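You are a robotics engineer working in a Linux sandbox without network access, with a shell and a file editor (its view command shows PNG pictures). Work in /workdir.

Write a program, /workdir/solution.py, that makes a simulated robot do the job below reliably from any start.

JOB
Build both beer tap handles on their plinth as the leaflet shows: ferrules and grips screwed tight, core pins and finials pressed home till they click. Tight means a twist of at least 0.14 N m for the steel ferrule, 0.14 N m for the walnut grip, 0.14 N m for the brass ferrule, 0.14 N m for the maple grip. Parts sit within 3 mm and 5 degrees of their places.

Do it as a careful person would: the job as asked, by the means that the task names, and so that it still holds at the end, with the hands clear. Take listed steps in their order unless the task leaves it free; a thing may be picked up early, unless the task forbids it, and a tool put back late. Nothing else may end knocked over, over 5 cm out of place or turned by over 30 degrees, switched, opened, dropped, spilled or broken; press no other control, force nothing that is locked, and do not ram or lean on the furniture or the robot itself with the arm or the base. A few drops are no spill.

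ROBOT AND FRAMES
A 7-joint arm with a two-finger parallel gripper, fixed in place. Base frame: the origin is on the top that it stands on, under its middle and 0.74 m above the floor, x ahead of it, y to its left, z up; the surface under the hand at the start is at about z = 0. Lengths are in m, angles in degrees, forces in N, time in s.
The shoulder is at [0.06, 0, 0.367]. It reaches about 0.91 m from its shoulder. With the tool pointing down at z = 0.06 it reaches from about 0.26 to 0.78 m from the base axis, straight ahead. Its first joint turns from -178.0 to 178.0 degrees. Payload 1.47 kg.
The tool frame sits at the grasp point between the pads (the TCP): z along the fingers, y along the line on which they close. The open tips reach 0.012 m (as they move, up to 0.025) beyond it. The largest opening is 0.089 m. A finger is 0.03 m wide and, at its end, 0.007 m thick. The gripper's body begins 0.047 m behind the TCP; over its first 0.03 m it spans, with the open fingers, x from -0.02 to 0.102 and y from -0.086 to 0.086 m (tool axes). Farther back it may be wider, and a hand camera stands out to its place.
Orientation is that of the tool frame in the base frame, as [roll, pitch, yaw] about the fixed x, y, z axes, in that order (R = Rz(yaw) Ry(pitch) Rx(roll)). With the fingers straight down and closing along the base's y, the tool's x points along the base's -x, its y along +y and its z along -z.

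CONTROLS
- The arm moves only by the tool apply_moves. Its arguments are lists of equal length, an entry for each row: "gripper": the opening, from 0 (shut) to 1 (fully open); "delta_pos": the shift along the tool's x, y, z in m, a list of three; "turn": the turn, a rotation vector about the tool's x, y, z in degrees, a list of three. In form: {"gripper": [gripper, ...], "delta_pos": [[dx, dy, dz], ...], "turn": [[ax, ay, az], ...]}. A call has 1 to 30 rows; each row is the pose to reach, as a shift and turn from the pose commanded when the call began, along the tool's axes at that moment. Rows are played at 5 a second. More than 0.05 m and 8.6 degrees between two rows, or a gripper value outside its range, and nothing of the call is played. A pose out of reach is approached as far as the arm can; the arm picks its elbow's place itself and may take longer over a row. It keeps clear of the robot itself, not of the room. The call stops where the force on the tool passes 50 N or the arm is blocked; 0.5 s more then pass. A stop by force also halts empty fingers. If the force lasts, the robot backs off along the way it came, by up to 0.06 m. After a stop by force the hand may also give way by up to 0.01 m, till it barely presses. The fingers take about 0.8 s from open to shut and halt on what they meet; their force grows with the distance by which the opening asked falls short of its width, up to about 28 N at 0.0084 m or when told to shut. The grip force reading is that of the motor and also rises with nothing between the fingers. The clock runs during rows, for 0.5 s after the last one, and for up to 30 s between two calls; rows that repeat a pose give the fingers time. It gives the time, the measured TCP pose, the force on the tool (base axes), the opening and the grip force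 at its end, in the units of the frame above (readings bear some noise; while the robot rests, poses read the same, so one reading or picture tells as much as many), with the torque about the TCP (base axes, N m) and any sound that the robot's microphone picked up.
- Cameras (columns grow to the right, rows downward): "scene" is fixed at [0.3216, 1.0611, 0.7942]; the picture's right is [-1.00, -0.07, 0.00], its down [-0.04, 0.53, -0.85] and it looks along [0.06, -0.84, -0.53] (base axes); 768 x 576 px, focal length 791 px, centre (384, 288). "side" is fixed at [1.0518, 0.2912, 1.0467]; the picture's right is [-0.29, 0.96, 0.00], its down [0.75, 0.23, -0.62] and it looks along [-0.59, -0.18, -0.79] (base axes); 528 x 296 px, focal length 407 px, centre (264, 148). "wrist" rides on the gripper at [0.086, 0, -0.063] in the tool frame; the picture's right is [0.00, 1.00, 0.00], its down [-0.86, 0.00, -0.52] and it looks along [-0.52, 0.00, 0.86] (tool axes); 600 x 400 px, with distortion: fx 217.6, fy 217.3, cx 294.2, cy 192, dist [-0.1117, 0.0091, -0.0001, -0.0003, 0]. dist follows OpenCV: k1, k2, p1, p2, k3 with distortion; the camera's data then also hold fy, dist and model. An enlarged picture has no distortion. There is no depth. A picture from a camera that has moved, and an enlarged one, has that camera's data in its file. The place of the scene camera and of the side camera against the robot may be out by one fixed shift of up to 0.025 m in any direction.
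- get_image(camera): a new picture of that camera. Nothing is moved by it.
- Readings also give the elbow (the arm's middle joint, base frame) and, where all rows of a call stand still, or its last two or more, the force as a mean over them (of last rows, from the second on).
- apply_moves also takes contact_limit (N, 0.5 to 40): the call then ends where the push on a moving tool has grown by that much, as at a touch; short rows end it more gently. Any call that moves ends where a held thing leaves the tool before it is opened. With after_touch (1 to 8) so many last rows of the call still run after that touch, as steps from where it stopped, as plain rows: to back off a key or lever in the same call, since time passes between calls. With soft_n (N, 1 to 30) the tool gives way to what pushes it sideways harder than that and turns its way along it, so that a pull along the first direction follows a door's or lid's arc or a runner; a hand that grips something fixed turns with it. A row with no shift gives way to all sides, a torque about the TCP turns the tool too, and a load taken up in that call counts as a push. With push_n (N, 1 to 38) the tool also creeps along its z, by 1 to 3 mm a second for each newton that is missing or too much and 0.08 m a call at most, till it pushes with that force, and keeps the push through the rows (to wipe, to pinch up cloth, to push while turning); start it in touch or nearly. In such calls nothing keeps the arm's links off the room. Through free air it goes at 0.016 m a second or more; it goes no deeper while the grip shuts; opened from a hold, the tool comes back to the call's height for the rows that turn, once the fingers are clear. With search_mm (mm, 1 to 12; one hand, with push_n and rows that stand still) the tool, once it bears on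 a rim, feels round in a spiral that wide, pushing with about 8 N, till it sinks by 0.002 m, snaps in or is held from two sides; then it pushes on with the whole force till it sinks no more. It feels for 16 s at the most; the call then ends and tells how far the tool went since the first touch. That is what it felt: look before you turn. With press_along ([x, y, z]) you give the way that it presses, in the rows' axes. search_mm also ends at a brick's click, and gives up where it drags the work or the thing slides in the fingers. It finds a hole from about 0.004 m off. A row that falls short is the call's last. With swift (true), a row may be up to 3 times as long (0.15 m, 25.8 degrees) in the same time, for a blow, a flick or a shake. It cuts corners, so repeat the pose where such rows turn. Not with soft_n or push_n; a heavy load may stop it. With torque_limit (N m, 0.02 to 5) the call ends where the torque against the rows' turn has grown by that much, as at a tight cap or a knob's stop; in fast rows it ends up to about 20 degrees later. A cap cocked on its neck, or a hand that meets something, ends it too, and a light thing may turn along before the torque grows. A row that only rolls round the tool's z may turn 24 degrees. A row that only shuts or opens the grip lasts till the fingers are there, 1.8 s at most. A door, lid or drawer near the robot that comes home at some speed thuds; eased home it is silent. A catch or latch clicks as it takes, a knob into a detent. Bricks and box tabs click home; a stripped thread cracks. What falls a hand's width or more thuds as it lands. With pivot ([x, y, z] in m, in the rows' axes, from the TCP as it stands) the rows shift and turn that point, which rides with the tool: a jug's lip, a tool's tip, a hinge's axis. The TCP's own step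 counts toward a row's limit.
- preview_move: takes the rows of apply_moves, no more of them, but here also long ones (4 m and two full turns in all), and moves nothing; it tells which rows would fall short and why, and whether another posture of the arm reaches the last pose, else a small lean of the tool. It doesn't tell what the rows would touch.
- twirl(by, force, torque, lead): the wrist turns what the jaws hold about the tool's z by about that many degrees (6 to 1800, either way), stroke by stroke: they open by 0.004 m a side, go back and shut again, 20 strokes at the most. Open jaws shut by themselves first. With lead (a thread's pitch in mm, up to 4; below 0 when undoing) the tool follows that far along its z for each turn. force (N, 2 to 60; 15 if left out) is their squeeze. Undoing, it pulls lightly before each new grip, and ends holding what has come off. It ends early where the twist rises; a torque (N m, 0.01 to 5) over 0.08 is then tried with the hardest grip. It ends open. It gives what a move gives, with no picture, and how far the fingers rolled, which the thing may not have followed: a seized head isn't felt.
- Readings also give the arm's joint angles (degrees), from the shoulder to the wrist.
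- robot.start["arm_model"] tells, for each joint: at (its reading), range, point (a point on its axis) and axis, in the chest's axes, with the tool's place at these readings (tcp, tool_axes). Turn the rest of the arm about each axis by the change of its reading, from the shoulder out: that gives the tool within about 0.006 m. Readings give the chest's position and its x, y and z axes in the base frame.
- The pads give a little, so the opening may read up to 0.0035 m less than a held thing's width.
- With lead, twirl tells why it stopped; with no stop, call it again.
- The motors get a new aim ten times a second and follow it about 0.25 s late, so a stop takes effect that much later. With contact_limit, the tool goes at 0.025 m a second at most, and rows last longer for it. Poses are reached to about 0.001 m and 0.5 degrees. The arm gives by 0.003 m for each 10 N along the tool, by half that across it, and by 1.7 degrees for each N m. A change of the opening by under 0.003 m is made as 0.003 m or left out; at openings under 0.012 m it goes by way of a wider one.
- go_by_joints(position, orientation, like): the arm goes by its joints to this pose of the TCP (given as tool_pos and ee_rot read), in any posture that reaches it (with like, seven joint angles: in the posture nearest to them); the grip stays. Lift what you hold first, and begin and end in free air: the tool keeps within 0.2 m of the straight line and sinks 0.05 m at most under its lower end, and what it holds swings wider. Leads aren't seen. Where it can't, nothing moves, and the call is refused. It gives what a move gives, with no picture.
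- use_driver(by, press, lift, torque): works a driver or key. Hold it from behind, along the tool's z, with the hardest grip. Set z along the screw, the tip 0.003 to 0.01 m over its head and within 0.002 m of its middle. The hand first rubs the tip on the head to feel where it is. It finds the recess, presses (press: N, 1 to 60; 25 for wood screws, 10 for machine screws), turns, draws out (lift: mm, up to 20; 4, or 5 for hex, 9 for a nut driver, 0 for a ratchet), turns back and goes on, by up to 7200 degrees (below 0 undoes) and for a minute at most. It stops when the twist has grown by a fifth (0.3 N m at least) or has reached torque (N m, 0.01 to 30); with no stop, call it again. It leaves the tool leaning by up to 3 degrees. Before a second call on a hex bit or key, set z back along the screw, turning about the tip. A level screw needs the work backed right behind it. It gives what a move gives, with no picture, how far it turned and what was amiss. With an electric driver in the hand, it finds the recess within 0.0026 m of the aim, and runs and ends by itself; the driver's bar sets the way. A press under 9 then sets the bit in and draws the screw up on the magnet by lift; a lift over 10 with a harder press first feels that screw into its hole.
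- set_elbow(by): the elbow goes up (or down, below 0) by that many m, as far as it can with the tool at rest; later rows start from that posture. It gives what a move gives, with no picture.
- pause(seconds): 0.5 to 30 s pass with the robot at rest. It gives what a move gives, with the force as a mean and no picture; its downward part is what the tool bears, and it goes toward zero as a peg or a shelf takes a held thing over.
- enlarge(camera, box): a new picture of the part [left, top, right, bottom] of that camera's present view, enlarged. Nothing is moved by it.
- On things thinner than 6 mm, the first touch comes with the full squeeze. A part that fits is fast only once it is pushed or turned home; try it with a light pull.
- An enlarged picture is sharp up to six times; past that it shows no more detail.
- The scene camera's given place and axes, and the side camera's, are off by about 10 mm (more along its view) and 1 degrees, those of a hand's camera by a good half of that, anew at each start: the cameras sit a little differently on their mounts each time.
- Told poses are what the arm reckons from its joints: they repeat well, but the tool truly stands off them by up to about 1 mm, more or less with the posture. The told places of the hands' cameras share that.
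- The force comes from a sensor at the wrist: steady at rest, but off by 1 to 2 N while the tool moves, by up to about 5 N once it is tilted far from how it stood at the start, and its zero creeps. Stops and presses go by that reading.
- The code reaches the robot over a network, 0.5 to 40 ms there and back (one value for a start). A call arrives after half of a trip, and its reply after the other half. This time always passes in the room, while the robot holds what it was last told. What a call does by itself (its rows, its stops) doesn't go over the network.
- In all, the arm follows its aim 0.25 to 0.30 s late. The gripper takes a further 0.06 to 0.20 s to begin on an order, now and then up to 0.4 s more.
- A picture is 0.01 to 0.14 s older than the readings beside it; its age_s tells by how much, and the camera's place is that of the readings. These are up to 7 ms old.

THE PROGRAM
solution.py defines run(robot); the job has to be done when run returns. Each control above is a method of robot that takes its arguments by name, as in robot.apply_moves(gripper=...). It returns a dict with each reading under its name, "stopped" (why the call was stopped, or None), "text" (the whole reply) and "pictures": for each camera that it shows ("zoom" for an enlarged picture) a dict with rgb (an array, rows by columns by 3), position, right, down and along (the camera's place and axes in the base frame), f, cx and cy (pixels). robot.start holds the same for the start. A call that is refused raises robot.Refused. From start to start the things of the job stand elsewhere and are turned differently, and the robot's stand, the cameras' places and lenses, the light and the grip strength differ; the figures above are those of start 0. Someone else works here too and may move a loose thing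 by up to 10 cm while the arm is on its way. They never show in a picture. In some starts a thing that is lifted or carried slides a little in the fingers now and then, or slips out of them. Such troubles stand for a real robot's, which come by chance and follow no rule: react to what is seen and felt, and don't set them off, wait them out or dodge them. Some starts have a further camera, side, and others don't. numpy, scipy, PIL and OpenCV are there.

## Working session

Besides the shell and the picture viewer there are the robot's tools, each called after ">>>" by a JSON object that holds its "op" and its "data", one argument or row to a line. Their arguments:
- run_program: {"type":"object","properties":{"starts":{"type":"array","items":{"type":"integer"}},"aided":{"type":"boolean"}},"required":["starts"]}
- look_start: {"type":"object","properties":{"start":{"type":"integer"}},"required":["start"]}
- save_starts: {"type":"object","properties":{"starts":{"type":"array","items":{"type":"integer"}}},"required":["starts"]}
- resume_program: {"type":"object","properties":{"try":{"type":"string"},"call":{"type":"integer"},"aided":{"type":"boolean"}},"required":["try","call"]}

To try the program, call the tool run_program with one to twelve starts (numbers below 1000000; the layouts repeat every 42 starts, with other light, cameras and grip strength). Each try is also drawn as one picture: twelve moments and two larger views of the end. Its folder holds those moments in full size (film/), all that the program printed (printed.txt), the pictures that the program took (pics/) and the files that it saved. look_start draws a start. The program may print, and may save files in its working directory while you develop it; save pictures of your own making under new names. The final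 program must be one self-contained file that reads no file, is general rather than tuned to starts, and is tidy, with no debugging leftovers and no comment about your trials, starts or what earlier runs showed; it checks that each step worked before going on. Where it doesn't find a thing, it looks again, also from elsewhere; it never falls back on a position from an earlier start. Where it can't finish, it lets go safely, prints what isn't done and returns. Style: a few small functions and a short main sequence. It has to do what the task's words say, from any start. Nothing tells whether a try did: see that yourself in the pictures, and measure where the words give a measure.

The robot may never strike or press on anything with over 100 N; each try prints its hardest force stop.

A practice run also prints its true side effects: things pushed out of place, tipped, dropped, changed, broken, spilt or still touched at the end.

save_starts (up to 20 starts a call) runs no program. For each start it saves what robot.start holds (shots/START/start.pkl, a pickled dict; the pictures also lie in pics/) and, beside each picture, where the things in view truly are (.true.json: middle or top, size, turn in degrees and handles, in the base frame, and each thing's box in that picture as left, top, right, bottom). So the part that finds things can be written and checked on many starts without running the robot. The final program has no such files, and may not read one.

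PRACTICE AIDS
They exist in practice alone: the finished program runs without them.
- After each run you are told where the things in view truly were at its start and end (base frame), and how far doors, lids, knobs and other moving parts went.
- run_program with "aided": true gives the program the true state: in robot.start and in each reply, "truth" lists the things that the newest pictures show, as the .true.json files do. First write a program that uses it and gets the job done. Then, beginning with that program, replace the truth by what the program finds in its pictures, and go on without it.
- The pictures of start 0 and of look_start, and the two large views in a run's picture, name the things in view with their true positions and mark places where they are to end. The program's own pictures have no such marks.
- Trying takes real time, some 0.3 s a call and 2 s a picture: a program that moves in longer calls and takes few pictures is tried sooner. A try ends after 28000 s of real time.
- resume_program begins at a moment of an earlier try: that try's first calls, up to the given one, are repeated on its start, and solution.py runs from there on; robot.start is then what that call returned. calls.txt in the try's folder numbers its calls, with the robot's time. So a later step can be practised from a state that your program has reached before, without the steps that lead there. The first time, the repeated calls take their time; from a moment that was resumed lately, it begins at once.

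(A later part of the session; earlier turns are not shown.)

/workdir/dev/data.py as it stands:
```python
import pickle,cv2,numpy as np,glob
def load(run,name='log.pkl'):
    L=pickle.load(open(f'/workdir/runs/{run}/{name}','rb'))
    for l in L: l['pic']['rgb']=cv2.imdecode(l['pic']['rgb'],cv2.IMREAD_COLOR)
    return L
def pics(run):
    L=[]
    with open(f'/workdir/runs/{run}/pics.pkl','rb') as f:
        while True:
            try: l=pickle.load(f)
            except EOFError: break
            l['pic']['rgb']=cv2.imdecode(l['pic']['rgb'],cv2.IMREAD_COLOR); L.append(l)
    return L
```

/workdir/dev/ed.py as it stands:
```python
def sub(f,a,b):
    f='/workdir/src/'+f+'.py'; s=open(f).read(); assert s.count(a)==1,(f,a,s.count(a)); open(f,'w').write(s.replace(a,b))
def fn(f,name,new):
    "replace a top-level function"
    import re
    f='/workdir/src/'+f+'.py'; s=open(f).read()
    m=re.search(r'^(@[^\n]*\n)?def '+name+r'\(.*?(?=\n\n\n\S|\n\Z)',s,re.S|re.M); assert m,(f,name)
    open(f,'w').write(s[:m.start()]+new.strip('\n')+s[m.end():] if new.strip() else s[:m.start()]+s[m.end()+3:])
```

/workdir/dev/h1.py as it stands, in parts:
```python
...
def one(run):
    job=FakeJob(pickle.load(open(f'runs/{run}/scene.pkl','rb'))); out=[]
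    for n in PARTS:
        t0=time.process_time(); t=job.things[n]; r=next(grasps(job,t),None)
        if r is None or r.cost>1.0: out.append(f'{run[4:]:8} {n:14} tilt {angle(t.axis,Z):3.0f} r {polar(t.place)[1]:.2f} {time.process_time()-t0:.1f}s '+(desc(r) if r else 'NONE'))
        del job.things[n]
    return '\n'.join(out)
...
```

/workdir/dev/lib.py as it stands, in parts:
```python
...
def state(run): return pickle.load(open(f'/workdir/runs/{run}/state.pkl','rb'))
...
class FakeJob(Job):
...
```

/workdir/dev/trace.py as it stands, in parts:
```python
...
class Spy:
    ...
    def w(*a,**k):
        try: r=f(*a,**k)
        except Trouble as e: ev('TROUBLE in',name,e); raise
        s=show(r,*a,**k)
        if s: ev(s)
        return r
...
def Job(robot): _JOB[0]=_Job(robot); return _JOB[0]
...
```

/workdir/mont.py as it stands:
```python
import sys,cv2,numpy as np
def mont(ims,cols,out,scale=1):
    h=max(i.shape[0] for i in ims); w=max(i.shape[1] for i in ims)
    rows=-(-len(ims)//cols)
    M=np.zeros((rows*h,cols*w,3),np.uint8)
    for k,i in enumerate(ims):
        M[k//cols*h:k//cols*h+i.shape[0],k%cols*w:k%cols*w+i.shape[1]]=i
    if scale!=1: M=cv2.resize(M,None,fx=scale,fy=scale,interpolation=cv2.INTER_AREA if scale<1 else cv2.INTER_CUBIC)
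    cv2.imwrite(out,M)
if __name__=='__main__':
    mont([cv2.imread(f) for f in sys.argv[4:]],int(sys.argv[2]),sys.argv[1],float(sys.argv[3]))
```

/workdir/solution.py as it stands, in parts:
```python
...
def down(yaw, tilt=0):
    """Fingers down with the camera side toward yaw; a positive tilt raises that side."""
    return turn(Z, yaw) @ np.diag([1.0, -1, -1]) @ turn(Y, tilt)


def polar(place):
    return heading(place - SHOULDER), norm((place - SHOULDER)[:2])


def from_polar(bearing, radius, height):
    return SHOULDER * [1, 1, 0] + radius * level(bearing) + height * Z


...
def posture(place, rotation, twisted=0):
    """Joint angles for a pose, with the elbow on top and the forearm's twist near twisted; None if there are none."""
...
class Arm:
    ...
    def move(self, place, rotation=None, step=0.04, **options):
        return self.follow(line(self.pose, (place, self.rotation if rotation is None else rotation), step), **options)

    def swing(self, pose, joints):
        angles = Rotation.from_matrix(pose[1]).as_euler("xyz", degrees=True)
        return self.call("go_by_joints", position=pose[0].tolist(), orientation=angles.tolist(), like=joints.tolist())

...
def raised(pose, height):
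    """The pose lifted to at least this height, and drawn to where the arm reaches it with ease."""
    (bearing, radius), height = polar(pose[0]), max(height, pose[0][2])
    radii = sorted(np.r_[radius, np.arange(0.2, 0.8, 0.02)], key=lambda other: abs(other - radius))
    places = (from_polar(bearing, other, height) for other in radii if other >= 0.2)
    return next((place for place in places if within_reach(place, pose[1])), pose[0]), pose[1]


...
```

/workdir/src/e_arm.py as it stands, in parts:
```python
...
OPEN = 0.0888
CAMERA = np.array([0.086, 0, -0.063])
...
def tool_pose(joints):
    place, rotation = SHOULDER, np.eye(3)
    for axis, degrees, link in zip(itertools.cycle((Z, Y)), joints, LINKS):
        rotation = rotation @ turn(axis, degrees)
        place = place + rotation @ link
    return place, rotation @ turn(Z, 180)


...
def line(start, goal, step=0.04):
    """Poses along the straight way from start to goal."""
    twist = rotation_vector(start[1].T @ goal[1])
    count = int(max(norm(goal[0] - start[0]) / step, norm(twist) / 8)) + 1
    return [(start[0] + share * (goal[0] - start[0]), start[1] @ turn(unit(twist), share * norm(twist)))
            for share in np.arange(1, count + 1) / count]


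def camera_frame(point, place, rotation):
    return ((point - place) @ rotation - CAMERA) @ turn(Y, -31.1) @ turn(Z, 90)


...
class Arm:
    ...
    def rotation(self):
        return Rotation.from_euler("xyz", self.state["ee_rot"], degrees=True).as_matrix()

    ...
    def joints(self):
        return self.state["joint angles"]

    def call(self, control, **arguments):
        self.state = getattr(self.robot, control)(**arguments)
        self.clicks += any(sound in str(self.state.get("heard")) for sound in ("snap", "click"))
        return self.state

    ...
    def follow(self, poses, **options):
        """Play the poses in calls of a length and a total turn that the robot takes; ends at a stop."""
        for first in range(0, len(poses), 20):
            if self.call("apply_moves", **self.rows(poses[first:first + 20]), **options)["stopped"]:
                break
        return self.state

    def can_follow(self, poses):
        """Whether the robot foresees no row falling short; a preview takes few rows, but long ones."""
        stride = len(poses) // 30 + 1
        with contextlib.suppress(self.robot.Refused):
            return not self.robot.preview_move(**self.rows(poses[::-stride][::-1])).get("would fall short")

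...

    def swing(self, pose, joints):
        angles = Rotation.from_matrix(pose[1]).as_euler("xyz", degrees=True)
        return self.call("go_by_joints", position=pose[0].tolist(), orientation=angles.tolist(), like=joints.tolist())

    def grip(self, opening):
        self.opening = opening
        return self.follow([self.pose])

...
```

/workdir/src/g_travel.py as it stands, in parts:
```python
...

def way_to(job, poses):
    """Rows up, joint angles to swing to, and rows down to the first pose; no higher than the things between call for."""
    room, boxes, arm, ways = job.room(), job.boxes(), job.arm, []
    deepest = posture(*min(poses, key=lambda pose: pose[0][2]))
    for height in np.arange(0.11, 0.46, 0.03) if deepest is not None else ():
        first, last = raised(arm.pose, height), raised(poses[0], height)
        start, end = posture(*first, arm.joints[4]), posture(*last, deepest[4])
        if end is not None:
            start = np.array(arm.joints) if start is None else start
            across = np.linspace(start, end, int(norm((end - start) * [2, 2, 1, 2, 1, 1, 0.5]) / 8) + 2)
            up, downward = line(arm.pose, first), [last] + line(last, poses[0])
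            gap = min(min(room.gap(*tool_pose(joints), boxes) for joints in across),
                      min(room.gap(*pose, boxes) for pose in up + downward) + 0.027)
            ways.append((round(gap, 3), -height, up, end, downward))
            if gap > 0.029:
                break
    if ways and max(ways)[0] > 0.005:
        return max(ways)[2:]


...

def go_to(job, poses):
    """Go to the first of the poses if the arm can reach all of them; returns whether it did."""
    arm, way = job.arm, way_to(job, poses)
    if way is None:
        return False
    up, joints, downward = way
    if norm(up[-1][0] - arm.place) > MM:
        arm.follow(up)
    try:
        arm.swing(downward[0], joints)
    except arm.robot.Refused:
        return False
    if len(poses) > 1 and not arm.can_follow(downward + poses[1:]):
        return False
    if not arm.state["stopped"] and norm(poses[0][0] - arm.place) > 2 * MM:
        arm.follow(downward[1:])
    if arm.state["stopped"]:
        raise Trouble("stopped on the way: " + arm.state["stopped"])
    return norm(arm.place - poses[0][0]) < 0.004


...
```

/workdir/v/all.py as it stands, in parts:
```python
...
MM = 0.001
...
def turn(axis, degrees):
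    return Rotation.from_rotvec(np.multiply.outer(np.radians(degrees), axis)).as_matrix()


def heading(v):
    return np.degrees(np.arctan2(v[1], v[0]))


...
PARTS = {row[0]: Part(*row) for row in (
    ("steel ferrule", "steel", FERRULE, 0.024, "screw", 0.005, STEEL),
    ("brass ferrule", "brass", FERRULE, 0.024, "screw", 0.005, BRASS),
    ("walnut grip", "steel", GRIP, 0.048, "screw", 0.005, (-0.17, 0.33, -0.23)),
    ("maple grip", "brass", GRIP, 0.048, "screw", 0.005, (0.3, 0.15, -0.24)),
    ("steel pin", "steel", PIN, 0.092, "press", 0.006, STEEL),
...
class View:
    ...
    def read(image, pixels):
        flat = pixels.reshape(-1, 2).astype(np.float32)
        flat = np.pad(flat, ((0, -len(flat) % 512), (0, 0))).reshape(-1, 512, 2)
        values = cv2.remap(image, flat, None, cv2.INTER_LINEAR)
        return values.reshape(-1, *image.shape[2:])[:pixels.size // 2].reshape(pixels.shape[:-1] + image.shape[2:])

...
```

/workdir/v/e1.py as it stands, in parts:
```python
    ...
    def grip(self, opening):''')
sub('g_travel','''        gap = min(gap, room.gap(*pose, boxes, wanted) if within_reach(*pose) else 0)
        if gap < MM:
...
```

>>> {"op": "run_program", "data": {
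  "starts": [9]
}}

```text
start 9: the program ran to its end; ended at 40 s after 24 calls; force stops 1, the hardest at 50 N; side effects: none; picture: runs/019_start9/film.png
truly, at the start (base frame, m): red collar middle [0.622, 0.19, 0.006], turned 120.0 degrees; white collar middle [0.523, 0.136, 0.02], turned -128.0 degrees; wooden barrel middle [0.367, 0.117, 0.021], turned -123.0 degrees; black collar middle [0.275, -0.218, 0.019], turned -142.0 degrees; blue collar middle [0.454, -0.116, 0.006], turned -14.0 degrees; wooden hop cone middle [0.407, -0.199, 0.021], turned -60.0 degrees; steel ferrule middle [0.301, 0.132, 0.013], turned 9.0 degrees; walnut grip middle [0.314, 0.007, 0.016], turned 40.0 degrees; steel core pin middle [0.605, 0.039, 0.063], turned 45.0 degrees; steel finial middle [0.504, 0.276, 0.015], turned -56.0 degrees; brass ferrule middle [0.087, -0.261, 0.013], turned 48.0 degrees; maple grip middle [0.213, -0.343, 0.016], turned 178.0 degrees; brass core pin middle [0.287, -0.289, 0.063], turned 36.0 degrees; brass finial middle [0.262, 0.016, 0.016], turned 116.0 degrees; barrel handle rack middle [0.535, 0.108, 0.02], turned -135.0 degrees; tap handle leaflet middle [0.578, -0.231, 0.133], turned -133.0 degrees
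truly, at the end (base frame, m): red collar middle [0.622, 0.19, 0.006], turned 120.0 degrees; white collar middle [0.523, 0.136, 0.02], turned -128.0 degrees; wooden barrel middle [0.367, 0.117, 0.021], turned -123.0 degrees; black collar middle [0.275, -0.218, 0.019], turned -142.0 degrees; blue collar middle [0.454, -0.116, 0.006], turned -14.0 degrees; wooden hop cone middle [0.407, -0.199, 0.021], turned -60.0 degrees; steel ferrule middle [0.301, 0.132, 0.013], turned 9.0 degrees; walnut grip middle [0.314, 0.007, 0.016], turned 40.0 degrees; steel core pin middle [0.605, 0.039, 0.063], turned 45.0 degrees; steel finial middle [0.504, 0.276, 0.015], turned -56.0 degrees; brass ferrule middle [0.087, -0.261, 0.013], turned 48.0 degrees; maple grip middle [0.213, -0.343, 0.016], turned 178.0 degrees; brass core pin middle [0.287, -0.289, 0.063], turned 36.0 degrees; brass finial middle [0.262, 0.016, 0.016], turned 116.0 degrees; tap handle leaflet middle [0.361, -0.479, 0.133], turned -135.0 degrees; hop handle rack middle [0.229, -0.21, 0.02], turned -144.0 degrees
goal 28 0.27 0.39 -4 0 True [28, -38, 0, 139, 0, 83, 0] ([27, -38, 1, 139, 0, 83, 0], 18.8, [0.2983, 0.1268, 0.39]) 0.02
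goal 67 0.25 0.39 -5 0 True [67, -41, 0, 141, 0, 86, 0] ([65, -42, 2, 141, 1, 86, -1], 20.4, [0.1574, 0.2304, 0.3902]) 0.02
goal 12 0.36 0.29 20 0 True [12, -33, 0, 160, 0, 33, 0] ([12, -33, 0, 160, 0, 33, 0], 22.2, [0.4125, 0.0747, 0.29]) 0.03
goal -1 0.59 0.32 -5 0 True [-1, 28, 0, 79, 0, 78, 0] ([0, 28, -1, 79, 1, 78, 0], 24.7, [0.6503, -0.0104, 0.3197]) 0.03
goal -73 0.32 0.31 4 0 False [-73, -32, 0, 150, 0, 58, 0] ([0, 28, -1, 79, 1, 78, 0], 24.7, [0.6503, -0.0104, 0.3197]) 0.35
goal -70 0.25 0.2 -15 130 False [-63, -42, 0, 177, -22, 38, -106] ([0, 28, -1, 79, 1, 78, 0], 24.7, [0.6503, -0.0104, 0.3197]) 0.03
goal -75 0.49 0.15 65 30 False [-100, 46, 0, 139, -53, -68, -4] ([0, 28, -1, 79, 1, 78, 0], 24.7, [0.6503, -0.0104, 0.3197]) 0.47
goal 50 0.45 0.15 60 30 True [23, 40, 0, 148, -53, -65, -8] ([21, 40, 2, 149, -54, -64, -9], 29.1, [0.3491, 0.3445, 0.1499]) 0.03
goal 50 0.4 0.13 65 30 True [18, 50, 0, 153, -55, -77, -20] ([17, 50, 1, 153, -55, -76, -21], 30.1, [0.3174, 0.3059, 0.1299]) 0.01
goal 30 0.28 0.15 15 -20 True [26, -20, 0, 177, -28, 9, 44] ([26, -20, 1, 177, -26, 9, 42], 33.4, [0.3029, 0.1399, 0.149]) 0.03
goal 30 0.7 0.2 0 100 True [30, 57, 0, 51, 0, 72, -100] ([29, 58, 2, 51, -2, 72, -99], 37.8, [0.6664, 0.3498, 0.2001]) 0.06
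False ([29, 58, 2, 51, -2, 72, -99], 37.8, [0.6664, 0.3498, 0.2001])
clock: 39.9
tool_pos: [0.611, -0.2741, 0.1772]
ee_rot: [179.8, 0.3, 8.3]
force: [-3.8, 1.8, 2.2]
ft_torque: [-0.14, -0.56, 0.23]
grip_width: 0.0887
grasp_force: 0.1
joint angles: [-25.9, 37.4, -0.5, 89.6, 0.1, 53.1, -34.7]
elbow: [0.257, -0.097, 0.568]
chest position: [-0.0, -0.0, 0.367]
chest axes: [[1.0, -0.0002, 0.0], [0.0002, 1.0, 0.0], [0.0, 0.0, 1.0]]
stops so far: 1, the hardest at 50 N
stopped: the force on the tool passed its limit at 50 N (the readings are from after the stop); the commanded pose is now the measured one
```

```bash
cd /workdir; cat runs/019_start9/printed.txt | cut -c1-250; grep -v enlarge runs/019_start9/log.txt | cut -c1-220
```

```text
goal 28 0.27 0.39 -4 0 True [28, -38, 0, 139, 0, 83, 0] ([27, -38, 1, 139, 0, 83, 0], 18.8, [0.2983, 0.1268, 0.39]) 0.02
goal 67 0.25 0.39 -5 0 True [67, -41, 0, 141, 0, 86, 0] ([65, -42, 2, 141, 1, 86, -1], 20.4, [0.1574, 0.2304, 0.3902]) 0.02
goal 12 0.36 0.29 20 0 True [12, -33, 0, 160, 0, 33, 0] ([12, -33, 0, 160, 0, 33, 0], 22.2, [0.4125, 0.0747, 0.29]) 0.03
goal -1 0.59 0.32 -5 0 True [-1, 28, 0, 79, 0, 78, 0] ([0, 28, -1, 79, 1, 78, 0], 24.7, [0.6503, -0.0104, 0.3197]) 0.03
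goal -73 0.32 0.31 4 0 False [-73, -32, 0, 150, 0, 58, 0] ([0, 28, -1, 79, 1, 78, 0], 24.7, [0.6503, -0.0104, 0.3197]) 0.35
goal -70 0.25 0.2 -15 130 False [-63, -42, 0, 177, -22, 38, -106] ([0, 28, -1, 79, 1, 78, 0], 24.7, [0.6503, -0.0104, 0.3197]) 0.03
goal -75 0.49 0.15 65 30 False [-100, 46, 0, 139, -53, -68, -4] ([0, 28, -1, 79, 1, 78, 0], 24.7, [0.6503, -0.0104, 0.3197]) 0.47
goal 50 0.45 0.15 60 30 True [23, 40, 0, 148, -53, -65, -8] ([21, 40, 2, 149, -54, -64, -9], 29.1, [0.3491, 0.3445, 0.1499]) 0.03
goal 50 0.4 0.13 65 30 True [18, 50, 0, 153, -55, -77, -20] ([17, 50, 1, 153, -55, -76, -21], 30.1, [0.3174, 0.3059, 0.1299]) 0.01
goal 30 0.28 0.15 15 -20 True [26, -20, 0, 177, -28, 9, 44] ([26, -20, 1, 177, -26, 9, 42], 33.4, [0.3029, 0.1399, 0.149]) 0.03
goal 30 0.7 0.2 0 100 True [30, 57, 0, 51, 0, 72, -100] ([29, 58, 2, 51, -2, 72, -99], 37.8, [0.6664, 0.3498, 0.2001]) 0.06
False ([29, 58, 2, 51, -2, 72, -99], 37.8, [0.6664, 0.3498, 0.2001])
clock: 39.9
tool_pos: [0.611, -0.2741, 0.1772]
ee_rot: [179.8, 0.3, 8.3]
force: [-3.8, 1.8, 2.2]
ft_torque: [-0.14, -0.56, 0.23]
grip_width: 0.0887
grasp_force: 0.1
joint angles: [-25.9, 37.4, -0.5, 89.6, 0.1, 53.1, -34.7]
elbow: [0.257, -0.097, 0.568]
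chest position: [-0.0, -0.0, 0.367]
chest axes: [[1.0, -0.0002, 0.0], [0.0002, 1.0, 0.0], [0.0, 0.0, 1.0]]
stops so far: 1, the hardest at 50 N
stopped: the force on the tool passed its limit at 50 N (the readings are from after the stop); the commanded pose is now the measured one
1 find_plinth mv2  t 1.0 [0.4708, 0.0129, 0.4004] [180.0, 0.1, 180.0] F [-0.3, -0.2, -0.1] Tz 0.0 q [83, -39, -62, 117, -34, 85, -149] w 0.0887 | 
2 find_plinth go_by_joints  t 4.7 [0.4077, -0.1257, 0.4996] [180.0, -8.9, -20.0] F [0.4, 0.1, -0.1] Tz 0.01 q [-19, -27, -1, 117, 0, 81, 0] w 0.0887 | 
5 find_plinth/look go_by_joints  t 9.7 [0.4452, -0.1451, 0.3647] [-180.0, 5.1, -20.7] F [-0.1, -0.2, 0.3] Tz 0.0 q [-19, -8, -2, 119, 0, 75, 0] w 0.0887 | 
7 find_plinth/look go_by_joints  t 11.6 [0.2872, 0.1206, 0.3588] [179.9, 1.4, 28.0] F [0.0, 0.2, 0.0] Tz 0.01 q [27, -44, 1, 148, 0, 77, 0] w 0.0887 | 
## find_plinth/look go_by_joints REFUSED it found no way there; nothing moved
## find_plinth/look go_by_joints REFUSED it found no way there; nothing moved
11 find_plinth/look go_by_joints  t 13.9 [0.2521, -0.1664, 0.3636] [180.0, 4.1, -40.9] F [-0.7, 1.0, -0.4] Tz 0.0 q [-40, -42, 0, 145, 0, 80, 0] w 0.0887 | 
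13  go_by_joints  t 18.8 [0.2983, 0.1268, 0.39] [-180.0, 4.0, 28.0] F [-0.7, -0.2, 0.5] Tz 0.01 q [27, -38, 1, 139, 0, 83, 0] w 0.0887 | 
14  go_by_joints  t 20.4 [0.1574, 0.2304, 0.3902] [179.9, 4.9, 66.9] F [0.0, -0.7, 0.0] Tz 0.0 q [65, -42, 2, 141, 1, 86, -1] w 0.0887 | 
15  go_by_joints  t 22.2 [0.4125, 0.0747, 0.29] [-179.8, -19.7, 11.8] F [1.3, 0.2, -0.4] Tz 0.01 q [12, -33, 0, 160, 0, 33, 0] w 0.0887 | 
16  go_by_joints  t 24.7 [0.6503, -0.0104, 0.3197] [-179.8, 5.0, -1.0] F [-0.3, -0.2, 0.2] Tz 0.0 q [0, 28, -1, 79, 1, 78, 0] w 0.0887 | 
##  go_by_joints REFUSED it found no way there; nothing moved
18  go_by_joints  t 29.1 [0.3491, 0.3445, 0.1499] [179.7, -60.1, 80.4] F [0.9, 1.6, -0.4] Tz 0.06 q [21, 40, 2, 149, -54, -64, -9] w 0.0887 | 
19  go_by_joints  t 30.1 [0.3174, 0.3059, 0.1299] [179.6, -64.8, 80.2] F [1.7, 1.1, 0.1] Tz 0.14 q [17, 50, 1, 153, -55, -76, -21] w 0.0887 | 
20  go_by_joints  t 32.6 [0.3194, 0.1498, 0.1503] [179.9, -14.8, 10.2] F [1.1, 0.2, -0.4] Tz -0.01 q [26, -15, 2, 174, -27, 9, 43] w 0.0887 | 
21  mv1  t 33.4 [0.3029, 0.1399, 0.149] [-179.9, -14.8, 10.1] F [1.0, 0.0, -0.3] Tz 0.01 q [26, -20, 1, 177, -26, 9, 42] w 0.0887 | 
22  mv1  t 34.2 [0.3195, 0.1496, 0.1498] [-179.9, -14.9, 9.7] F [1.0, 0.3, 0.1] Tz 0.0 q [25, -15, 2, 174, -27, 8, 44] w 0.0887 | 
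23  go_by_joints  t 37.8 [0.6664, 0.3498, 0.2001] [-179.8, -0.1, 130.0] F [0.0, -0.4, 0.1] Tz 0.0 q [29, 58, 2, 51, -2, 72, -99] w 0.0887 | 
24  go_by_joints  t 39.9 [0.611, -0.2741, 0.1772] [179.8, 0.3, 8.3] F [-3.8, 1.8, 2.2] Tz 0.23 q [-26, 37, 0, 90, 0, 53, -35] w 0.0887 | stopped: the force on the tool passed its limit at 50 N (the readings are from afte
##   !  go_by_joints  stopped: the force on the tool passed its limit at 50 N (the readings are from after the stop)
```

```bash
cd /workdir && cat > dev/t_elbow.py <<'EOF'

def run(robot):
    job=Job(Spy(robot)); arm=job.arm; _JOB[0]=job
    arm.move(*raised(arm.pose, 0.4))
    def go(b,r,z=.36,t=0,roll=0,like=True):
        pose=(from_polar(b,r,z),down(b+roll,t)); q=posture(*pose)
        try:
            arm.swing(pose,q); return 'ok'
        except robot.Refused as e: return 'NO'
    for r in (.25,.35,.5):
        for a,b in ((28,-40),(28,-46),(28,-60),(-30,-60),(-30,-100),(0,60),(0,75),(0,90),(-40,40),(-60,60)):
            x=go(a,r)
            if x=='NO': go(np.mean([a,polar(arm.place)[0]]),r); x+=go(a,r)
            print(r,a,b,x,go(b,r),np.round(arm.joints).astype(int).tolist())
EOF
cat src/[a-z]_*.py dev/trace.py dev/t_elbow.py > solution.py
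```

```text
(no output)
```

>>> {"op": "run_program", "data": {
  "starts": [9],
  "aided": true
}}

```text
start 9: the program ran to its end; ended at 130 s after 69 calls; force stops 1, the hardest at 50 N; side effects: none; picture: runs/020_start9/film.png
truly, at the start (base frame, m): red collar middle [0.622, 0.19, 0.006], turned 120.0 degrees; white collar middle [0.523, 0.136, 0.02], turned -128.0 degrees; wooden barrel middle [0.367, 0.117, 0.021], turned -123.0 degrees; black collar middle [0.275, -0.218, 0.019], turned -142.0 degrees; blue collar middle [0.454, -0.116, 0.006], turned -14.0 degrees; wooden hop cone middle [0.407, -0.199, 0.021], turned -60.0 degrees; steel ferrule middle [0.301, 0.132, 0.013], turned 9.0 degrees; walnut grip middle [0.314, 0.007, 0.016], turned 40.0 degrees; steel core pin middle [0.605, 0.039, 0.063], turned 45.0 degrees; steel finial middle [0.504, 0.276, 0.015], turned -56.0 degrees; brass ferrule middle [0.087, -0.261, 0.013], turned 48.0 degrees; maple grip middle [0.213, -0.343, 0.016], turned 178.0 degrees; brass core pin middle [0.287, -0.289, 0.063], turned 36.0 degrees; brass finial middle [0.262, 0.016, 0.016], turned 116.0 degrees; barrel handle rack middle [0.535, 0.108, 0.02], turned -135.0 degrees; tap handle leaflet middle [0.578, -0.231, 0.133], turned -133.0 degrees
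truly, at the end (base frame, m): red collar middle [0.622, 0.19, 0.006], turned 120.0 degrees; white collar middle [0.523, 0.136, 0.02], turned -128.0 degrees; wooden barrel middle [0.367, 0.117, 0.021], turned -123.0 degrees; black collar middle [0.275, -0.218, 0.019], turned -142.0 degrees; blue collar middle [0.454, -0.116, 0.006], turned -14.0 degrees; wooden hop cone middle [0.407, -0.199, 0.021], turned -60.0 degrees; steel ferrule middle [0.301, 0.132, 0.013], turned 9.0 degrees; walnut grip middle [0.314, 0.007, 0.016], turned 40.0 degrees; steel core pin middle [0.605, 0.039, 0.063], turned 45.0 degrees; steel finial middle [0.504, 0.276, 0.015], turned -56.0 degrees; brass ferrule middle [0.087, -0.261, 0.013], turned 48.0 degrees; maple grip middle [0.213, -0.343, 0.016], turned 178.0 degrees; brass core pin middle [0.287, -0.289, 0.063], turned 36.0 degrees; brass finial middle [0.262, 0.016, 0.016], turned 116.0 degrees
0.25 28 -40 ok NO [28, -47, 0, 149, 0, 77, 0]
0.25 28 -46 ok NO [28, -47, 0, 149, 0, 77, 0]
0.25 28 -60 ok NO [28, -47, 0, 149, 0, 77, 0]
0.25 -30 -60 NONO NO [-1, -47, 0, 150, 0, 77, 0]
0.25 -30 -100 NONO ok [-97, -46, -2, 149, -1, 78, 2]
0.25 0 60 ok ok [58, -47, 1, 150, 1, 77, -1]
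0.25 0 75 ok ok [73, -47, 2, 149, 1, 77, -1]
0.25 0 90 ok ok [88, -46, 2, 149, 1, 77, -2]
0.25 -40 40 NONO ok [40, -46, 0, 149, 0, 78, 1]
0.25 -60 60 NONO ok [59, -46, 1, 149, 1, 77, -1]
0.35 28 -40 ok ok [-38, -25, -1, 135, 0, 69, 0]
0.35 28 -46 ok ok [-46, -24, -1, 135, 0, 69, 0]
0.35 28 -60 ok ok [-58, -24, -1, 135, -1, 70, 1]
0.35 -30 -60 ok ok [-58, -24, -2, 135, -1, 69, 0]
0.35 -30 -100 ok ok [-97, -25, -3, 135, -1, 69, 1]
0.35 0 60 ok ok [58, -24, 1, 135, 1, 70, -1]
0.35 0 75 ok ok [73, -24, 2, 135, 1, 69, -1]
0.35 0 90 ok ok [87, -24, 3, 135, 1, 69, -1]
0.35 -40 40 ok ok [40, -24, 0, 135, 0, 69, 0]
0.35 -60 60 ok ok [58, -24, 2, 135, 1, 69, -1]
0.5 28 -40 ok ok [-30, 5, -10, 106, 1, 69, -1]
0.5 28 -46 ok ok [-40, 5, -6, 106, 0, 70, 0]
0.5 28 -60 ok ok [-56, 4, -4, 106, 0, 69, 0]
0.5 -30 -60 ok ok [-53, 5, -7, 106, 0, 70, 0]
0.5 -30 -100 ok ok [-82, 5, -2, 106, 0, 69, -2]
0.5 0 60 ok ok [50, 4, 10, 106, -1, 69, 1]
0.5 0 75 ok ok [67, 5, 8, 106, -1, 70, 0]
0.5 0 90 ok ok [85, 5, 5, 106, -1, 70, 0]
0.5 -40 40 ok ok [34, 5, 6, 106, 0, 69, 0]
0.5 -60 60 ok ok [50, 5, 11, 106, -1, 70, 1]
```

```bash
cd /workdir && grep -n "stopped\|REFUSED" runs/020_start9/log.txt | cut -c1-260; grep -n " t .*q \[-82" runs/020_start9/log.txt | cut -c1-200; python3 -c "
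import json;d=json.load(open('shots/9/pics/000_scene.true.json'));print(type(d)); 
for t in (d if isinstance(d,list) else d.get('things',d)): print(t if isinstance(t,str) else (t['name'],t.get('centre')))" | head -30; python3 - <<'EOF'
import pickle
s=pickle.load(open('/workdir/shots/9/start.pkl','rb'))
for k,p in s['pictures'].items(): print(k,p['position'],p['along'])
EOF
```

```text
3:##  go_by_joints REFUSED it found no way there; nothing moved
5:##  go_by_joints REFUSED it found no way there; nothing moved
7:##  go_by_joints REFUSED it found no way there; nothing moved
8:##  go_by_joints REFUSED it found no way there; nothing moved
10:##  go_by_joints REFUSED it found no way there; nothing moved
11:##  go_by_joints REFUSED it found no way there; nothing moved
12:##  go_by_joints REFUSED it found no way there; nothing moved
14:##  go_by_joints REFUSED it found no way there; nothing moved
22:##  go_by_joints REFUSED it found no way there; nothing moved
24:##  go_by_joints REFUSED it found no way there; nothing moved
26:##  go_by_joints REFUSED it found no way there; nothing moved
28:##  go_by_joints REFUSED it found no way there; nothing moved
59:59  go_by_joints  t 100.1 [0.1088, -0.4976, 0.3603] [179.9, 0.0, -82.5] F [3.2, 1.1, -0.2] Tz 0.37 q [-82, 5, -2, 106, 0, 69, -2] w 0.0887 | stopped: the force on the tool passed its limit at 50 N (the readings are from after the stop)
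60:##   !  go_by_joints  stopped: the force on the tool passed its limit at 50 N (the readings are from after the stop)
59:59  go_by_joints  t 100.1 [0.1088, -0.4976, 0.3603] [179.9, 0.0, -82.5] F [3.2, 1.1, -0.2] Tz 0.37 q [-82, 5, -2, 106, 0, 69, -2] w 0.0887 | stopped: the force on the tool passed its limit at 50 N 
<class 'dict'>
('red collar', [0.622, 0.19, 0.006])
('white collar', [0.523, 0.136, 0.02])
('wooden barrel', [0.367, 0.117, 0.021])
('black collar', [0.275, -0.218, 0.019])
('blue collar', [0.454, -0.116, 0.006])
('wooden hop cone', [0.407, -0.199, 0.021])
('steel ferrule', [0.301, 0.132, 0.013])
('walnut grip', [0.314, 0.007, 0.016])
('steel core pin', [0.605, 0.039, 0.063])
('steel finial', [0.504, 0.276, 0.015])
('brass ferrule', [0.087, -0.261, 0.013])
('maple grip', [0.213, -0.343, 0.016])
('brass core pin', [0.287, -0.289, 0.063])
('brass finial', [0.262, 0.016, 0.016])
('barrel handle rack', [0.535, 0.108, 0.02])
('tap handle leaflet', [0.578, -0.231, 0.133])
scene [0.4628 0.7396 0.6565] [-0.1454 -0.7757 -0.6141]
wrist [0.3844 0.0126 0.4172] [ 5.173e-01 -1.000e-04 -8.558e-01]
side [0.5947 1.2619 1.1903] [-0.1643 -0.7431 -0.6488]
```

View /workdir/runs/020_start9/film.png

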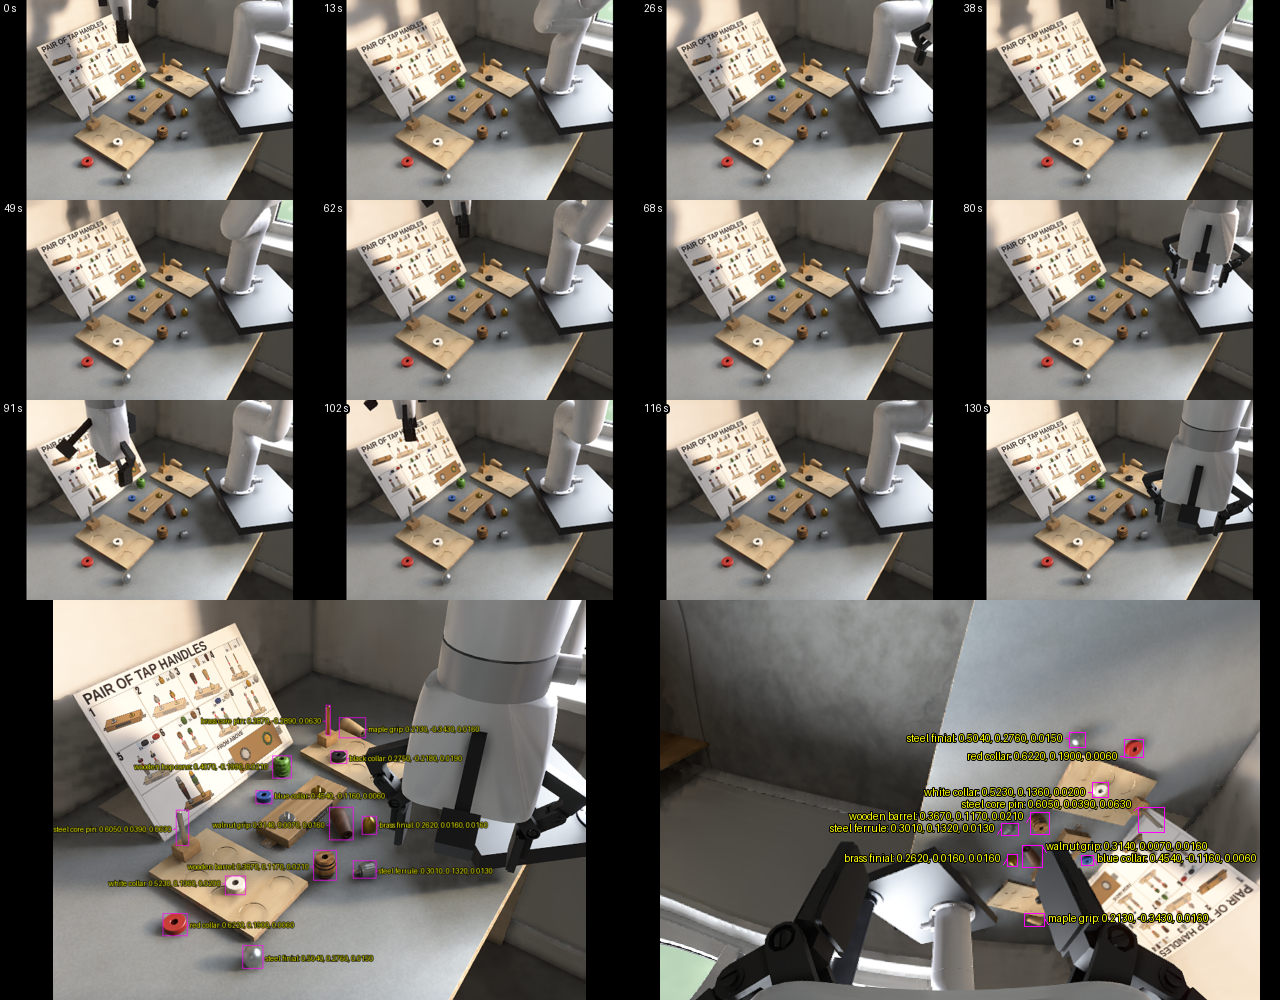

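```bash
cd /workdir && cat > dev/t_elbow.py <<'EOF'

def run(robot):
    job=Job(robot); arm=job.arm
    arm.move(*raised(arm.pose, 0.4))
    def go(b,r,z=.36,t=0,roll=0):
        pose=(from_polar(b,r,z),down(b+roll,t)); q=posture(*pose)
        if q is None: return '-'
        try:
            arm.swing(pose,q); return '.' if abs(np.array(arm.joints)-q).max()<12 else '?'
        except robot.Refused as e: return 'X'
    B=list(range(80,-101,-15))
    for z,r,t,roll in ((.36,.22,0,0),(.36,.25,0,0),(.36,.28,0,0),(.36,.25,0,60),(.36,.25,-5,0),(.22,.25,0,0),(.22,.28,0,90),(.22,.31,0,0),(.22,.31,15,-130)):
        print(z,r,t,roll,''.join(go(b,r,z,t,roll) for b in B),''.join(go(b,r,z,t,roll) for b in B[::-1])[::-1],np.round(arm.joints).astype(int).tolist())
EOF
cat src/[a-z]_*.py dev/t_elbow.py > solution.py
```

```text
(no output)
```

>>> {"op": "run_program", "data": {
  "starts": [9,0],
  "aided": true
}}

```text
start 9: the program ran to its end; ended at 229 s after 235 calls; force stops 0; side effects: none; picture: runs/021_start9/film.png
truly, at the start (base frame, m): red collar middle [0.622, 0.19, 0.006], turned 120.0 degrees; white collar middle [0.523, 0.136, 0.02], turned -128.0 degrees; wooden barrel middle [0.367, 0.117, 0.021], turned -123.0 degrees; black collar middle [0.275, -0.218, 0.019], turned -142.0 degrees; blue collar middle [0.454, -0.116, 0.006], turned -14.0 degrees; wooden hop cone middle [0.407, -0.199, 0.021], turned -60.0 degrees; steel ferrule middle [0.301, 0.132, 0.013], turned 9.0 degrees; walnut grip middle [0.314, 0.007, 0.016], turned 40.0 degrees; steel core pin middle [0.605, 0.039, 0.063], turned 45.0 degrees; steel finial middle [0.504, 0.276, 0.015], turned -56.0 degrees; brass ferrule middle [0.087, -0.261, 0.013],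 turned 48.0 degrees; maple grip middle [0.213, -0.343, 0.016], turned 178.0 degrees; brass core pin middle [0.287, -0.289, 0.063], turned 36.0 degrees; brass finial middle [0.262, 0.016, 0.016], turned 116.0 degrees; barrel handle rack middle [0.535, 0.108, 0.02], turned -135.0 degrees; tap handle leaflet middle [0.578, -0.231, 0.133], turned -133.0 degrees
truly, at the end (base frame, m): red collar middle [0.622, 0.19, 0.006], turned 120.0 degrees; white collar middle [0.523, 0.136, 0.02], turned -128.0 degrees; wooden barrel middle [0.367, 0.117, 0.021], turned -123.0 degrees; black collar middle [0.275, -0.218, 0.019], turned -142.0 degrees; blue collar middle [0.454, -0.116, 0.006], turned -14.0 degrees; wooden hop cone middle [0.407, -0.199, 0.021], turned -60.0 degrees; steel ferrule middle [0.301, 0.132, 0.013], turned 9.0 degrees; walnut grip middle [0.314, 0.007, 0.016], turned 40.0 degrees; steel core pin middle [0.605, 0.039, 0.063], turned 45.0 degrees; steel finial middle [0.504, 0.276, 0.015], turned -56.0 degrees; brass ferrule middle [0.087, -0.261, 0.013], turned 48.0 degrees; maple grip middle [0.213, -0.343, 0.016], turned 178.0 degrees; brass core pin middle [0.287, -0.289, 0.063], turned 36.0 degrees; brass finial middle [0.262, 0.016, 0.016], turned 116.0 degrees
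0.36 0.22 0 0 .......XXXXX. .......XXXXX. [78, -54, 2, 153, 1, 81, -1]
0.36 0.25 0 0 .......XXXXX. .......XXXXX. [78, -47, 2, 149, 1, 77, -1]
0.36 0.28 0 0 ..........XX. ..........XX. [78, -40, 2, 146, 1, 74, -1]
0.36 0.25 0 60 .......XXXXX. .......XXXXX. [79, -47, 1, 149, 1, 77, -61]
0.36 0.25 -5 0 ..........XX. ..........XX. [78, -42, 2, 146, 1, 81, -1]
0.22 0.25 0 0 ...........XX ...........X. [79, -37, 2, 168, 1, 49, -1]
0.22 0.28 0 90 ............. ............. [79, -29, 1, 163, 0, 46, -90]
0.22 0.31 0 0 ............. ............. [78, -22, 2, 158, 1, 44, -1]
0.22 0.31 15 -130 ............. ............. [83, -13, 4, 149, -12, 56, 144]

start 0: the program ran to its end; ended at 237 s after 235 calls; force stops 0; side effects: none; picture: runs/021_start0/film.png
truly, at the start (base frame, m): red collar middle [0.396, 0.242, 0.006], turned 134.0 degrees; white collar middle [0.504, 0.098, 0.019], turned -33.0 degrees; wooden barrel middle [0.348, -0.181, 0.021], turned -93.0 degrees; black collar middle [0.205, -0.311, 0.02], turned -133.0 degrees; blue collar middle [0.252, -0.19, 0.02], turned -158.0 degrees; wooden hop cone middle [0.279, -0.059, 0.021], turned -153.0 degrees; steel ferrule middle [0.392, 0.052, 0.013], turned -90.0 degrees; walnut grip middle [0.257, 0.018, 0.016], turned 155.0 degrees; steel core pin middle [0.568, -0.017, 0.063], turned 40.0 degrees; steel finial middle [0.659, 0.071, 0.015], turned 7.0 degrees; brass ferrule middle [0.293, -0.244, 0.027], turned -12.0 degrees; maple grip middle [0.175, -0.243, 0.029], turned -133.0 degrees; brass core pin middle [0.245, -0.273, 0.063], turned 43.0 degrees; brass finial middle [0.098, -0.298, 0.016], turned -176.0 degrees; barrel handle rack middle [0.504, 0.057, 0.02], turned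 -140.0 degrees
truly, at the end (base frame, m): red collar middle [0.396, 0.242, 0.006], turned 134.0 degrees; white collar middle [0.504, 0.098, 0.019], turned -33.0 degrees; wooden barrel middle [0.348, -0.181, 0.021], turned -93.0 degrees; black collar middle [0.205, -0.311, 0.02], turned -133.0 degrees; blue collar middle [0.252, -0.19, 0.02], turned -158.0 degrees; wooden hop cone middle [0.279, -0.059, 0.021], turned -153.0 degrees; steel ferrule middle [0.392, 0.052, 0.013], turned -90.0 degrees; walnut grip middle [0.257, 0.018, 0.016], turned 155.0 degrees; steel core pin middle [0.568, -0.017, 0.063], turned 40.0 degrees; steel finial middle [0.659, 0.071, 0.015], turned 7.0 degrees; brass ferrule middle [0.293, -0.244, 0.027], turned -12.0 degrees; maple grip middle [0.175, -0.243, 0.029], turned -133.0 degrees; brass core pin middle [0.245, -0.273, 0.063], turned 43.0 degrees; brass finial middle [0.098, -0.298, 0.016], turned -176.0 degrees
0.36 0.22 0 0 .......XXXXX. .......XXXXX. [78, -54, 1, 153, 1, 81, -1]
0.36 0.25 0 0 .......XXXXX. .......XXXXX. [78, -46, 2, 149, 1, 77, -1]
0.36 0.28 0 0 ..........XX. ..........XX. [78, -40, 2, 146, 1, 74, -1]
0.36 0.25 0 60 .......XXXXX. .......XXXXX. [79, -46, 1, 149, 1, 77, -60]
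0.36 0.25 -5 0 ..........XX. ..........XX. [78, -42, 2, 146, 1, 81, -1]
0.22 0.25 0 0 ...........X. ...........X. [79, -37, 2, 168, 1, 49, -1]
0.22 0.28 0 90 ............. ............. [79, -29, 1, 163, 0, 46, -90]
0.22 0.31 0 0 ............. ............. [78, -22, 2, 158, 1, 44, -1]
0.22 0.31 15 -130 ............. ............. [83, -13, 4, 149, -12, 56, 144]
```

```bash
cd /workdir && cat > v/e2.py <<'EOF'
import sys; sys.path.insert(0,'dev')
from ed import *
sub('e_arm','''    def swing(self, pose, joints):
        angles = Rotation.from_matrix(pose[1]).as_euler("xyz", degrees=True)
        return self.call("go_by_joints", position=pose[0].tolist(), orientation=angles.tolist(), like=joints.tolist())
''','''    def swing(self, postures, goal):
        """Go by the joints through these postures to the goal; where the robot declines, by rows along the same way."""
        angles = Rotation.from_matrix(goal[1]).as_euler("xyz", degrees=True)
        try:
            self.call("go_by_joints", position=goal[0].tolist(), orientation=angles.tolist(), like=postures[-1].tolist())
        except self.robot.Refused:
            corners = [self.pose, *map(tool_pose, postures[1:-1]), goal]
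            poses = [pose for pair in itertools.pairwise(corners) for pose in line(*pair)]
            if self.can_follow(poses):
                self.follow(poses)
''')
fn('g_travel','way_to','''
def way_to(job, poses):
    """Rows up, postures across and rows down to the first pose, no higher than the things in between call for."""
    room, boxes, arm = job.room(), job.boxes(), job.arm
    deepest, best, most = posture(*min(poses, key=lambda pose: pose[0][2])), None, 0.005
    for height in np.arange(0.11, 0.46, 0.03):
        first, last = raised(arm.pose, height), raised(poses[0], height)
        start, end = posture(*first, arm.joints[4]), posture(*last, deepest[4])
        if end is not None and most < 0.029:
            start = np.array(arm.joints) if start is None else start
            across = np.linspace(start, end, int(norm((end - start) * [2, 2, 1, 2, 1, 1, 0.5]) / 8) + 2)
            up, downward = line(arm.pose, first), [last] + line(last, poses[0])
            gap = min(min(room.gap(*tool_pose(joints), boxes) for joints in across),
                      min(room.gap(*pose, boxes) for pose in up + downward) + 0.027)
            if gap > most + 0.5 * MM:
                best, most = (up, across, downward), gap
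    return best
''')
fn('g_travel','go_to','''
def go_to(job, poses):
    """Go to the first of the poses if the arm can reach all of them; returns whether it did."""
    arm = job.arm
    way = all(posture(*pose) is not None for pose in poses) and way_to(job, poses)
    if not way:
        return False
    up, across, downward = way
    if norm(up[-1][0] - arm.place) > 2 * MM:
        arm.follow(up)
    arm.swing(across, downward[0])
    if norm(arm.place - downward[0][0]) > 0.01 or (len(poses) > 1 and not arm.can_follow(downward + poses[1:])):
        return False
    if norm(poses[0][0] - arm.place) > 2 * MM:
        arm.follow(downward[1:])
    return norm(arm.place - poses[0][0]) < 0.004
''')
EOF
python3 v/e2.py; cat > dev/k3.py <<'EOF'
from lib import *
L=pics('017_start9'); l=[x for x in L if x['n']>270][0]
job=FakeJob({n:v for n,v in l['things'].items()})
class A:
    opening=OPEN
    def set(s,p): s.pose=p; s.place,s.rotation=p; s.joints=posture(*p)
job.arm=A()
P=lambda b,r,z,t,roll:(from_polar(b,r,z),down(b+roll,t))
job.arm.set(P(-1,.59,.32,-5,0))
for g in [(-73,.32,.31,4,0),(-70,.25,.2,-15,130),(-75,.49,.15,65,30)]:
    t=time.time(); w=way_to(job,[P(*g)]); print(g,w and (len(w[0]),len(w[1]),len(w[2]),w[2][0][0]),time.time()-t)
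    room=job.room(); print(room.gap(*P(*g),job.boxes()),room.gap(*job.arm.pose,job.boxes()))
print({n:(t.place,heading(t.rotation[:,0])) for n,t in job.things.items() if n not in PARTS})
EOF
python3 dev/k3.py
```

```text
(-73, 0.32, 0.31, 4, 0) None 0.38427066802978516
0.03 0.03
(-70, 0.25, 0.2, -15, 130) (1, 36, 2, array([ 0.1455, -0.2349,  0.2   ])) 0.03960561752319336
0.03 0.03
(-75, 0.49, 0.15, 65, 30) None 0.5112347602844238
0.011807332784796842 0.03
{'stand': (array([0., 0., 0.]), np.float64(0.0)), 'plinth': (array([ 0.3785, -0.0544,  0.    ]), np.float64(-135.02184303109226)), 'steel rack': (array([0.5347, 0.1084, 0.    ]), np.float64(-134.97144220507442)), 'brass rack': (array([ 0.2284, -0.2098,  0.    ]), np.float64(-143.80862859898352)), 'leaflet': (array([ 0.5061, -0.1653,  0.0065]), np.float64(-132.8802507292519)), 'leaflet foot': (array([ 0.5061, -0.1653,  0.    ]), np.float64(-132.8802507292519))}
```

```bash
cd /workdir && cat > v/e3.py <<'EOF'
import sys; sys.path.insert(0,'dev')
from ed import *
fn('e_arm','camera_frame','''
def sweep(start, goal):
    """Poses that the tool passes as the joints turn evenly from one posture to the other."""
    count = int(norm((goal - start) * [2, 2, 1, 2, 1, 1, 0.5]) / 8) + 2
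    return map(tool_pose, np.linspace(goal, start, count))


def camera_frame(point, place, rotation):
    return ((point - place) @ rotation - CAMERA) @ turn(Y, -31.1) @ turn(Z, 90)
'''.replace('np.linspace(goal, start, count)','np.linspace(start, goal, count)'))
s=open('src/e_arm.py').read()
a=s.index('    def swing('); b=s.index('    def grip(')
s=s[:a]+'''    def swing(self, pose, joints):
        """Go to the pose by the joints; where the robot declines that, by rows along the same way."""
        angles = Rotation.from_matrix(pose[1]).as_euler("xyz", degrees=True)
        try:
            self.call("go_by_joints", position=pose[0].tolist(), orientation=angles.tolist(), like=joints.tolist())
        except self.robot.Refused:
            corners = [self.pose, *sweep(self.own_posture(self.pose), joints), pose]
            poses = [pose for pair in itertools.pairwise(corners) for pose in line(*pair)]
            if self.can_follow(poses):
                self.follow(poses)

    def own_posture(self, pose):
        """The posture at a pose close to the present one."""
        joints = posture(*pose, self.joints[4])
        return self.joints if joints is None else joints

'''+s[b:]
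s=s.replace('return self.state["joint angles"]','return np.array(self.state["joint angles"])')
open('src/e_arm.py','w').write(s)
fn('g_travel','way_to','''
def way_to(job, poses):
    """Rows up, swings across and rows down to the first pose: as low as the things allow, and nearer in if need be."""
    room, boxes, arm = job.room(), job.boxes(), job.arm
    twisted = posture(*min(poses, key=lambda pose: pose[0][2]))[4]
    for wanted, detour, height in itertools.product((0.028, 0.012, 0.002), (False, True), np.arange(0.11, 0.46, 0.03)):
        first, last = raised(arm.pose, height), raised(poses[0], height)
        bearings = [polar(pose[0])[0] for pose in (first, last) if detour]
        corners = [(from_polar(bearing, 0.33, max(height, 0.3)), down(bearing)) for bearing in bearings] + [last]
        postures = [arm.own_posture(first)] + [posture(*pose, twisted) for pose in corners]
        if all(joints is not None for joints in postures):
            across = itertools.chain([last], *itertools.starmap(sweep, itertools.pairwise(postures)))
            downward = line(last, poses[0])
            if all(room.gap(*pose, boxes) > wanted for pose in across) and all(room.gap(*pose, boxes) > 0 for pose in downward):
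                return line(arm.pose, first), zip(corners, postures[1:]), downward
''')
fn('g_travel','go_to','''
def go_to(job, poses):
    """Go to the first of the poses if the arm can reach all of them; returns whether it did."""
    arm = job.arm
    way = all(posture(*pose) is not None for pose in poses) and way_to(job, poses)
    if not way:
        return False
    up, swings, downward = way
    if norm(up[-1][0] - arm.place) > 2 * MM:
        arm.follow(up)
    for pose, joints in swings:
        arm.swing(pose, joints)
        if norm(arm.place - pose[0]) > 0.01:
            return False
    if len(poses) > 1 and not arm.can_follow(downward + poses[1:]):
        return False
    if norm(poses[0][0] - arm.place) > 2 * MM:
        arm.follow(downward)
    return norm(arm.place - poses[0][0]) < 0.004
''')
EOF
python3 v/e3.py; sed -i 's/    opening=OPEN/    opening=OPEN\n    own_posture=Arm.own_posture/; s/w and (len(w\[0\]),len(w\[1\]),len(w\[2\]),w\[2\]\[0\]\[0\])/w and (len(w[0]),[p[0][0] for p in w[1]],len(w[2]))/' dev/k3.py; python3 dev/k3.py
```

```text
(-73, 0.32, 0.31, 4, 0) (1, [array([ 0.3899, -0.0058,  0.3   ]), array([ 0.1565, -0.3156,  0.3   ]), array([ 0.1536, -0.306 ,  0.31  ])], 1) 0.11127805709838867
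0.03 0.03
(-70, 0.25, 0.2, -15, 130) (1, [array([ 0.1455, -0.2349,  0.2   ])], 1) 0.03634214401245117
0.03 0.03
(-75, 0.49, 0.15, 65, 30) None 0.7004530429840088
0.011807332784796842 0.03
{'stand': (array([0., 0., 0.]), np.float64(0.0)), 'plinth': (array([ 0.3785, -0.0544,  0.    ]), np.float64(-135.02184303109226)), 'steel rack': (array([0.5347, 0.1084, 0.    ]), np.float64(-134.97144220507442)), 'brass rack': (array([ 0.2284, -0.2098,  0.    ]), np.float64(-143.80862859898352)), 'leaflet': (array([ 0.5061, -0.1653,  0.0065]), np.float64(-132.8802507292519)), 'leaflet foot': (array([ 0.5061, -0.1653,  0.    ]), np.float64(-132.8802507292519))}
```

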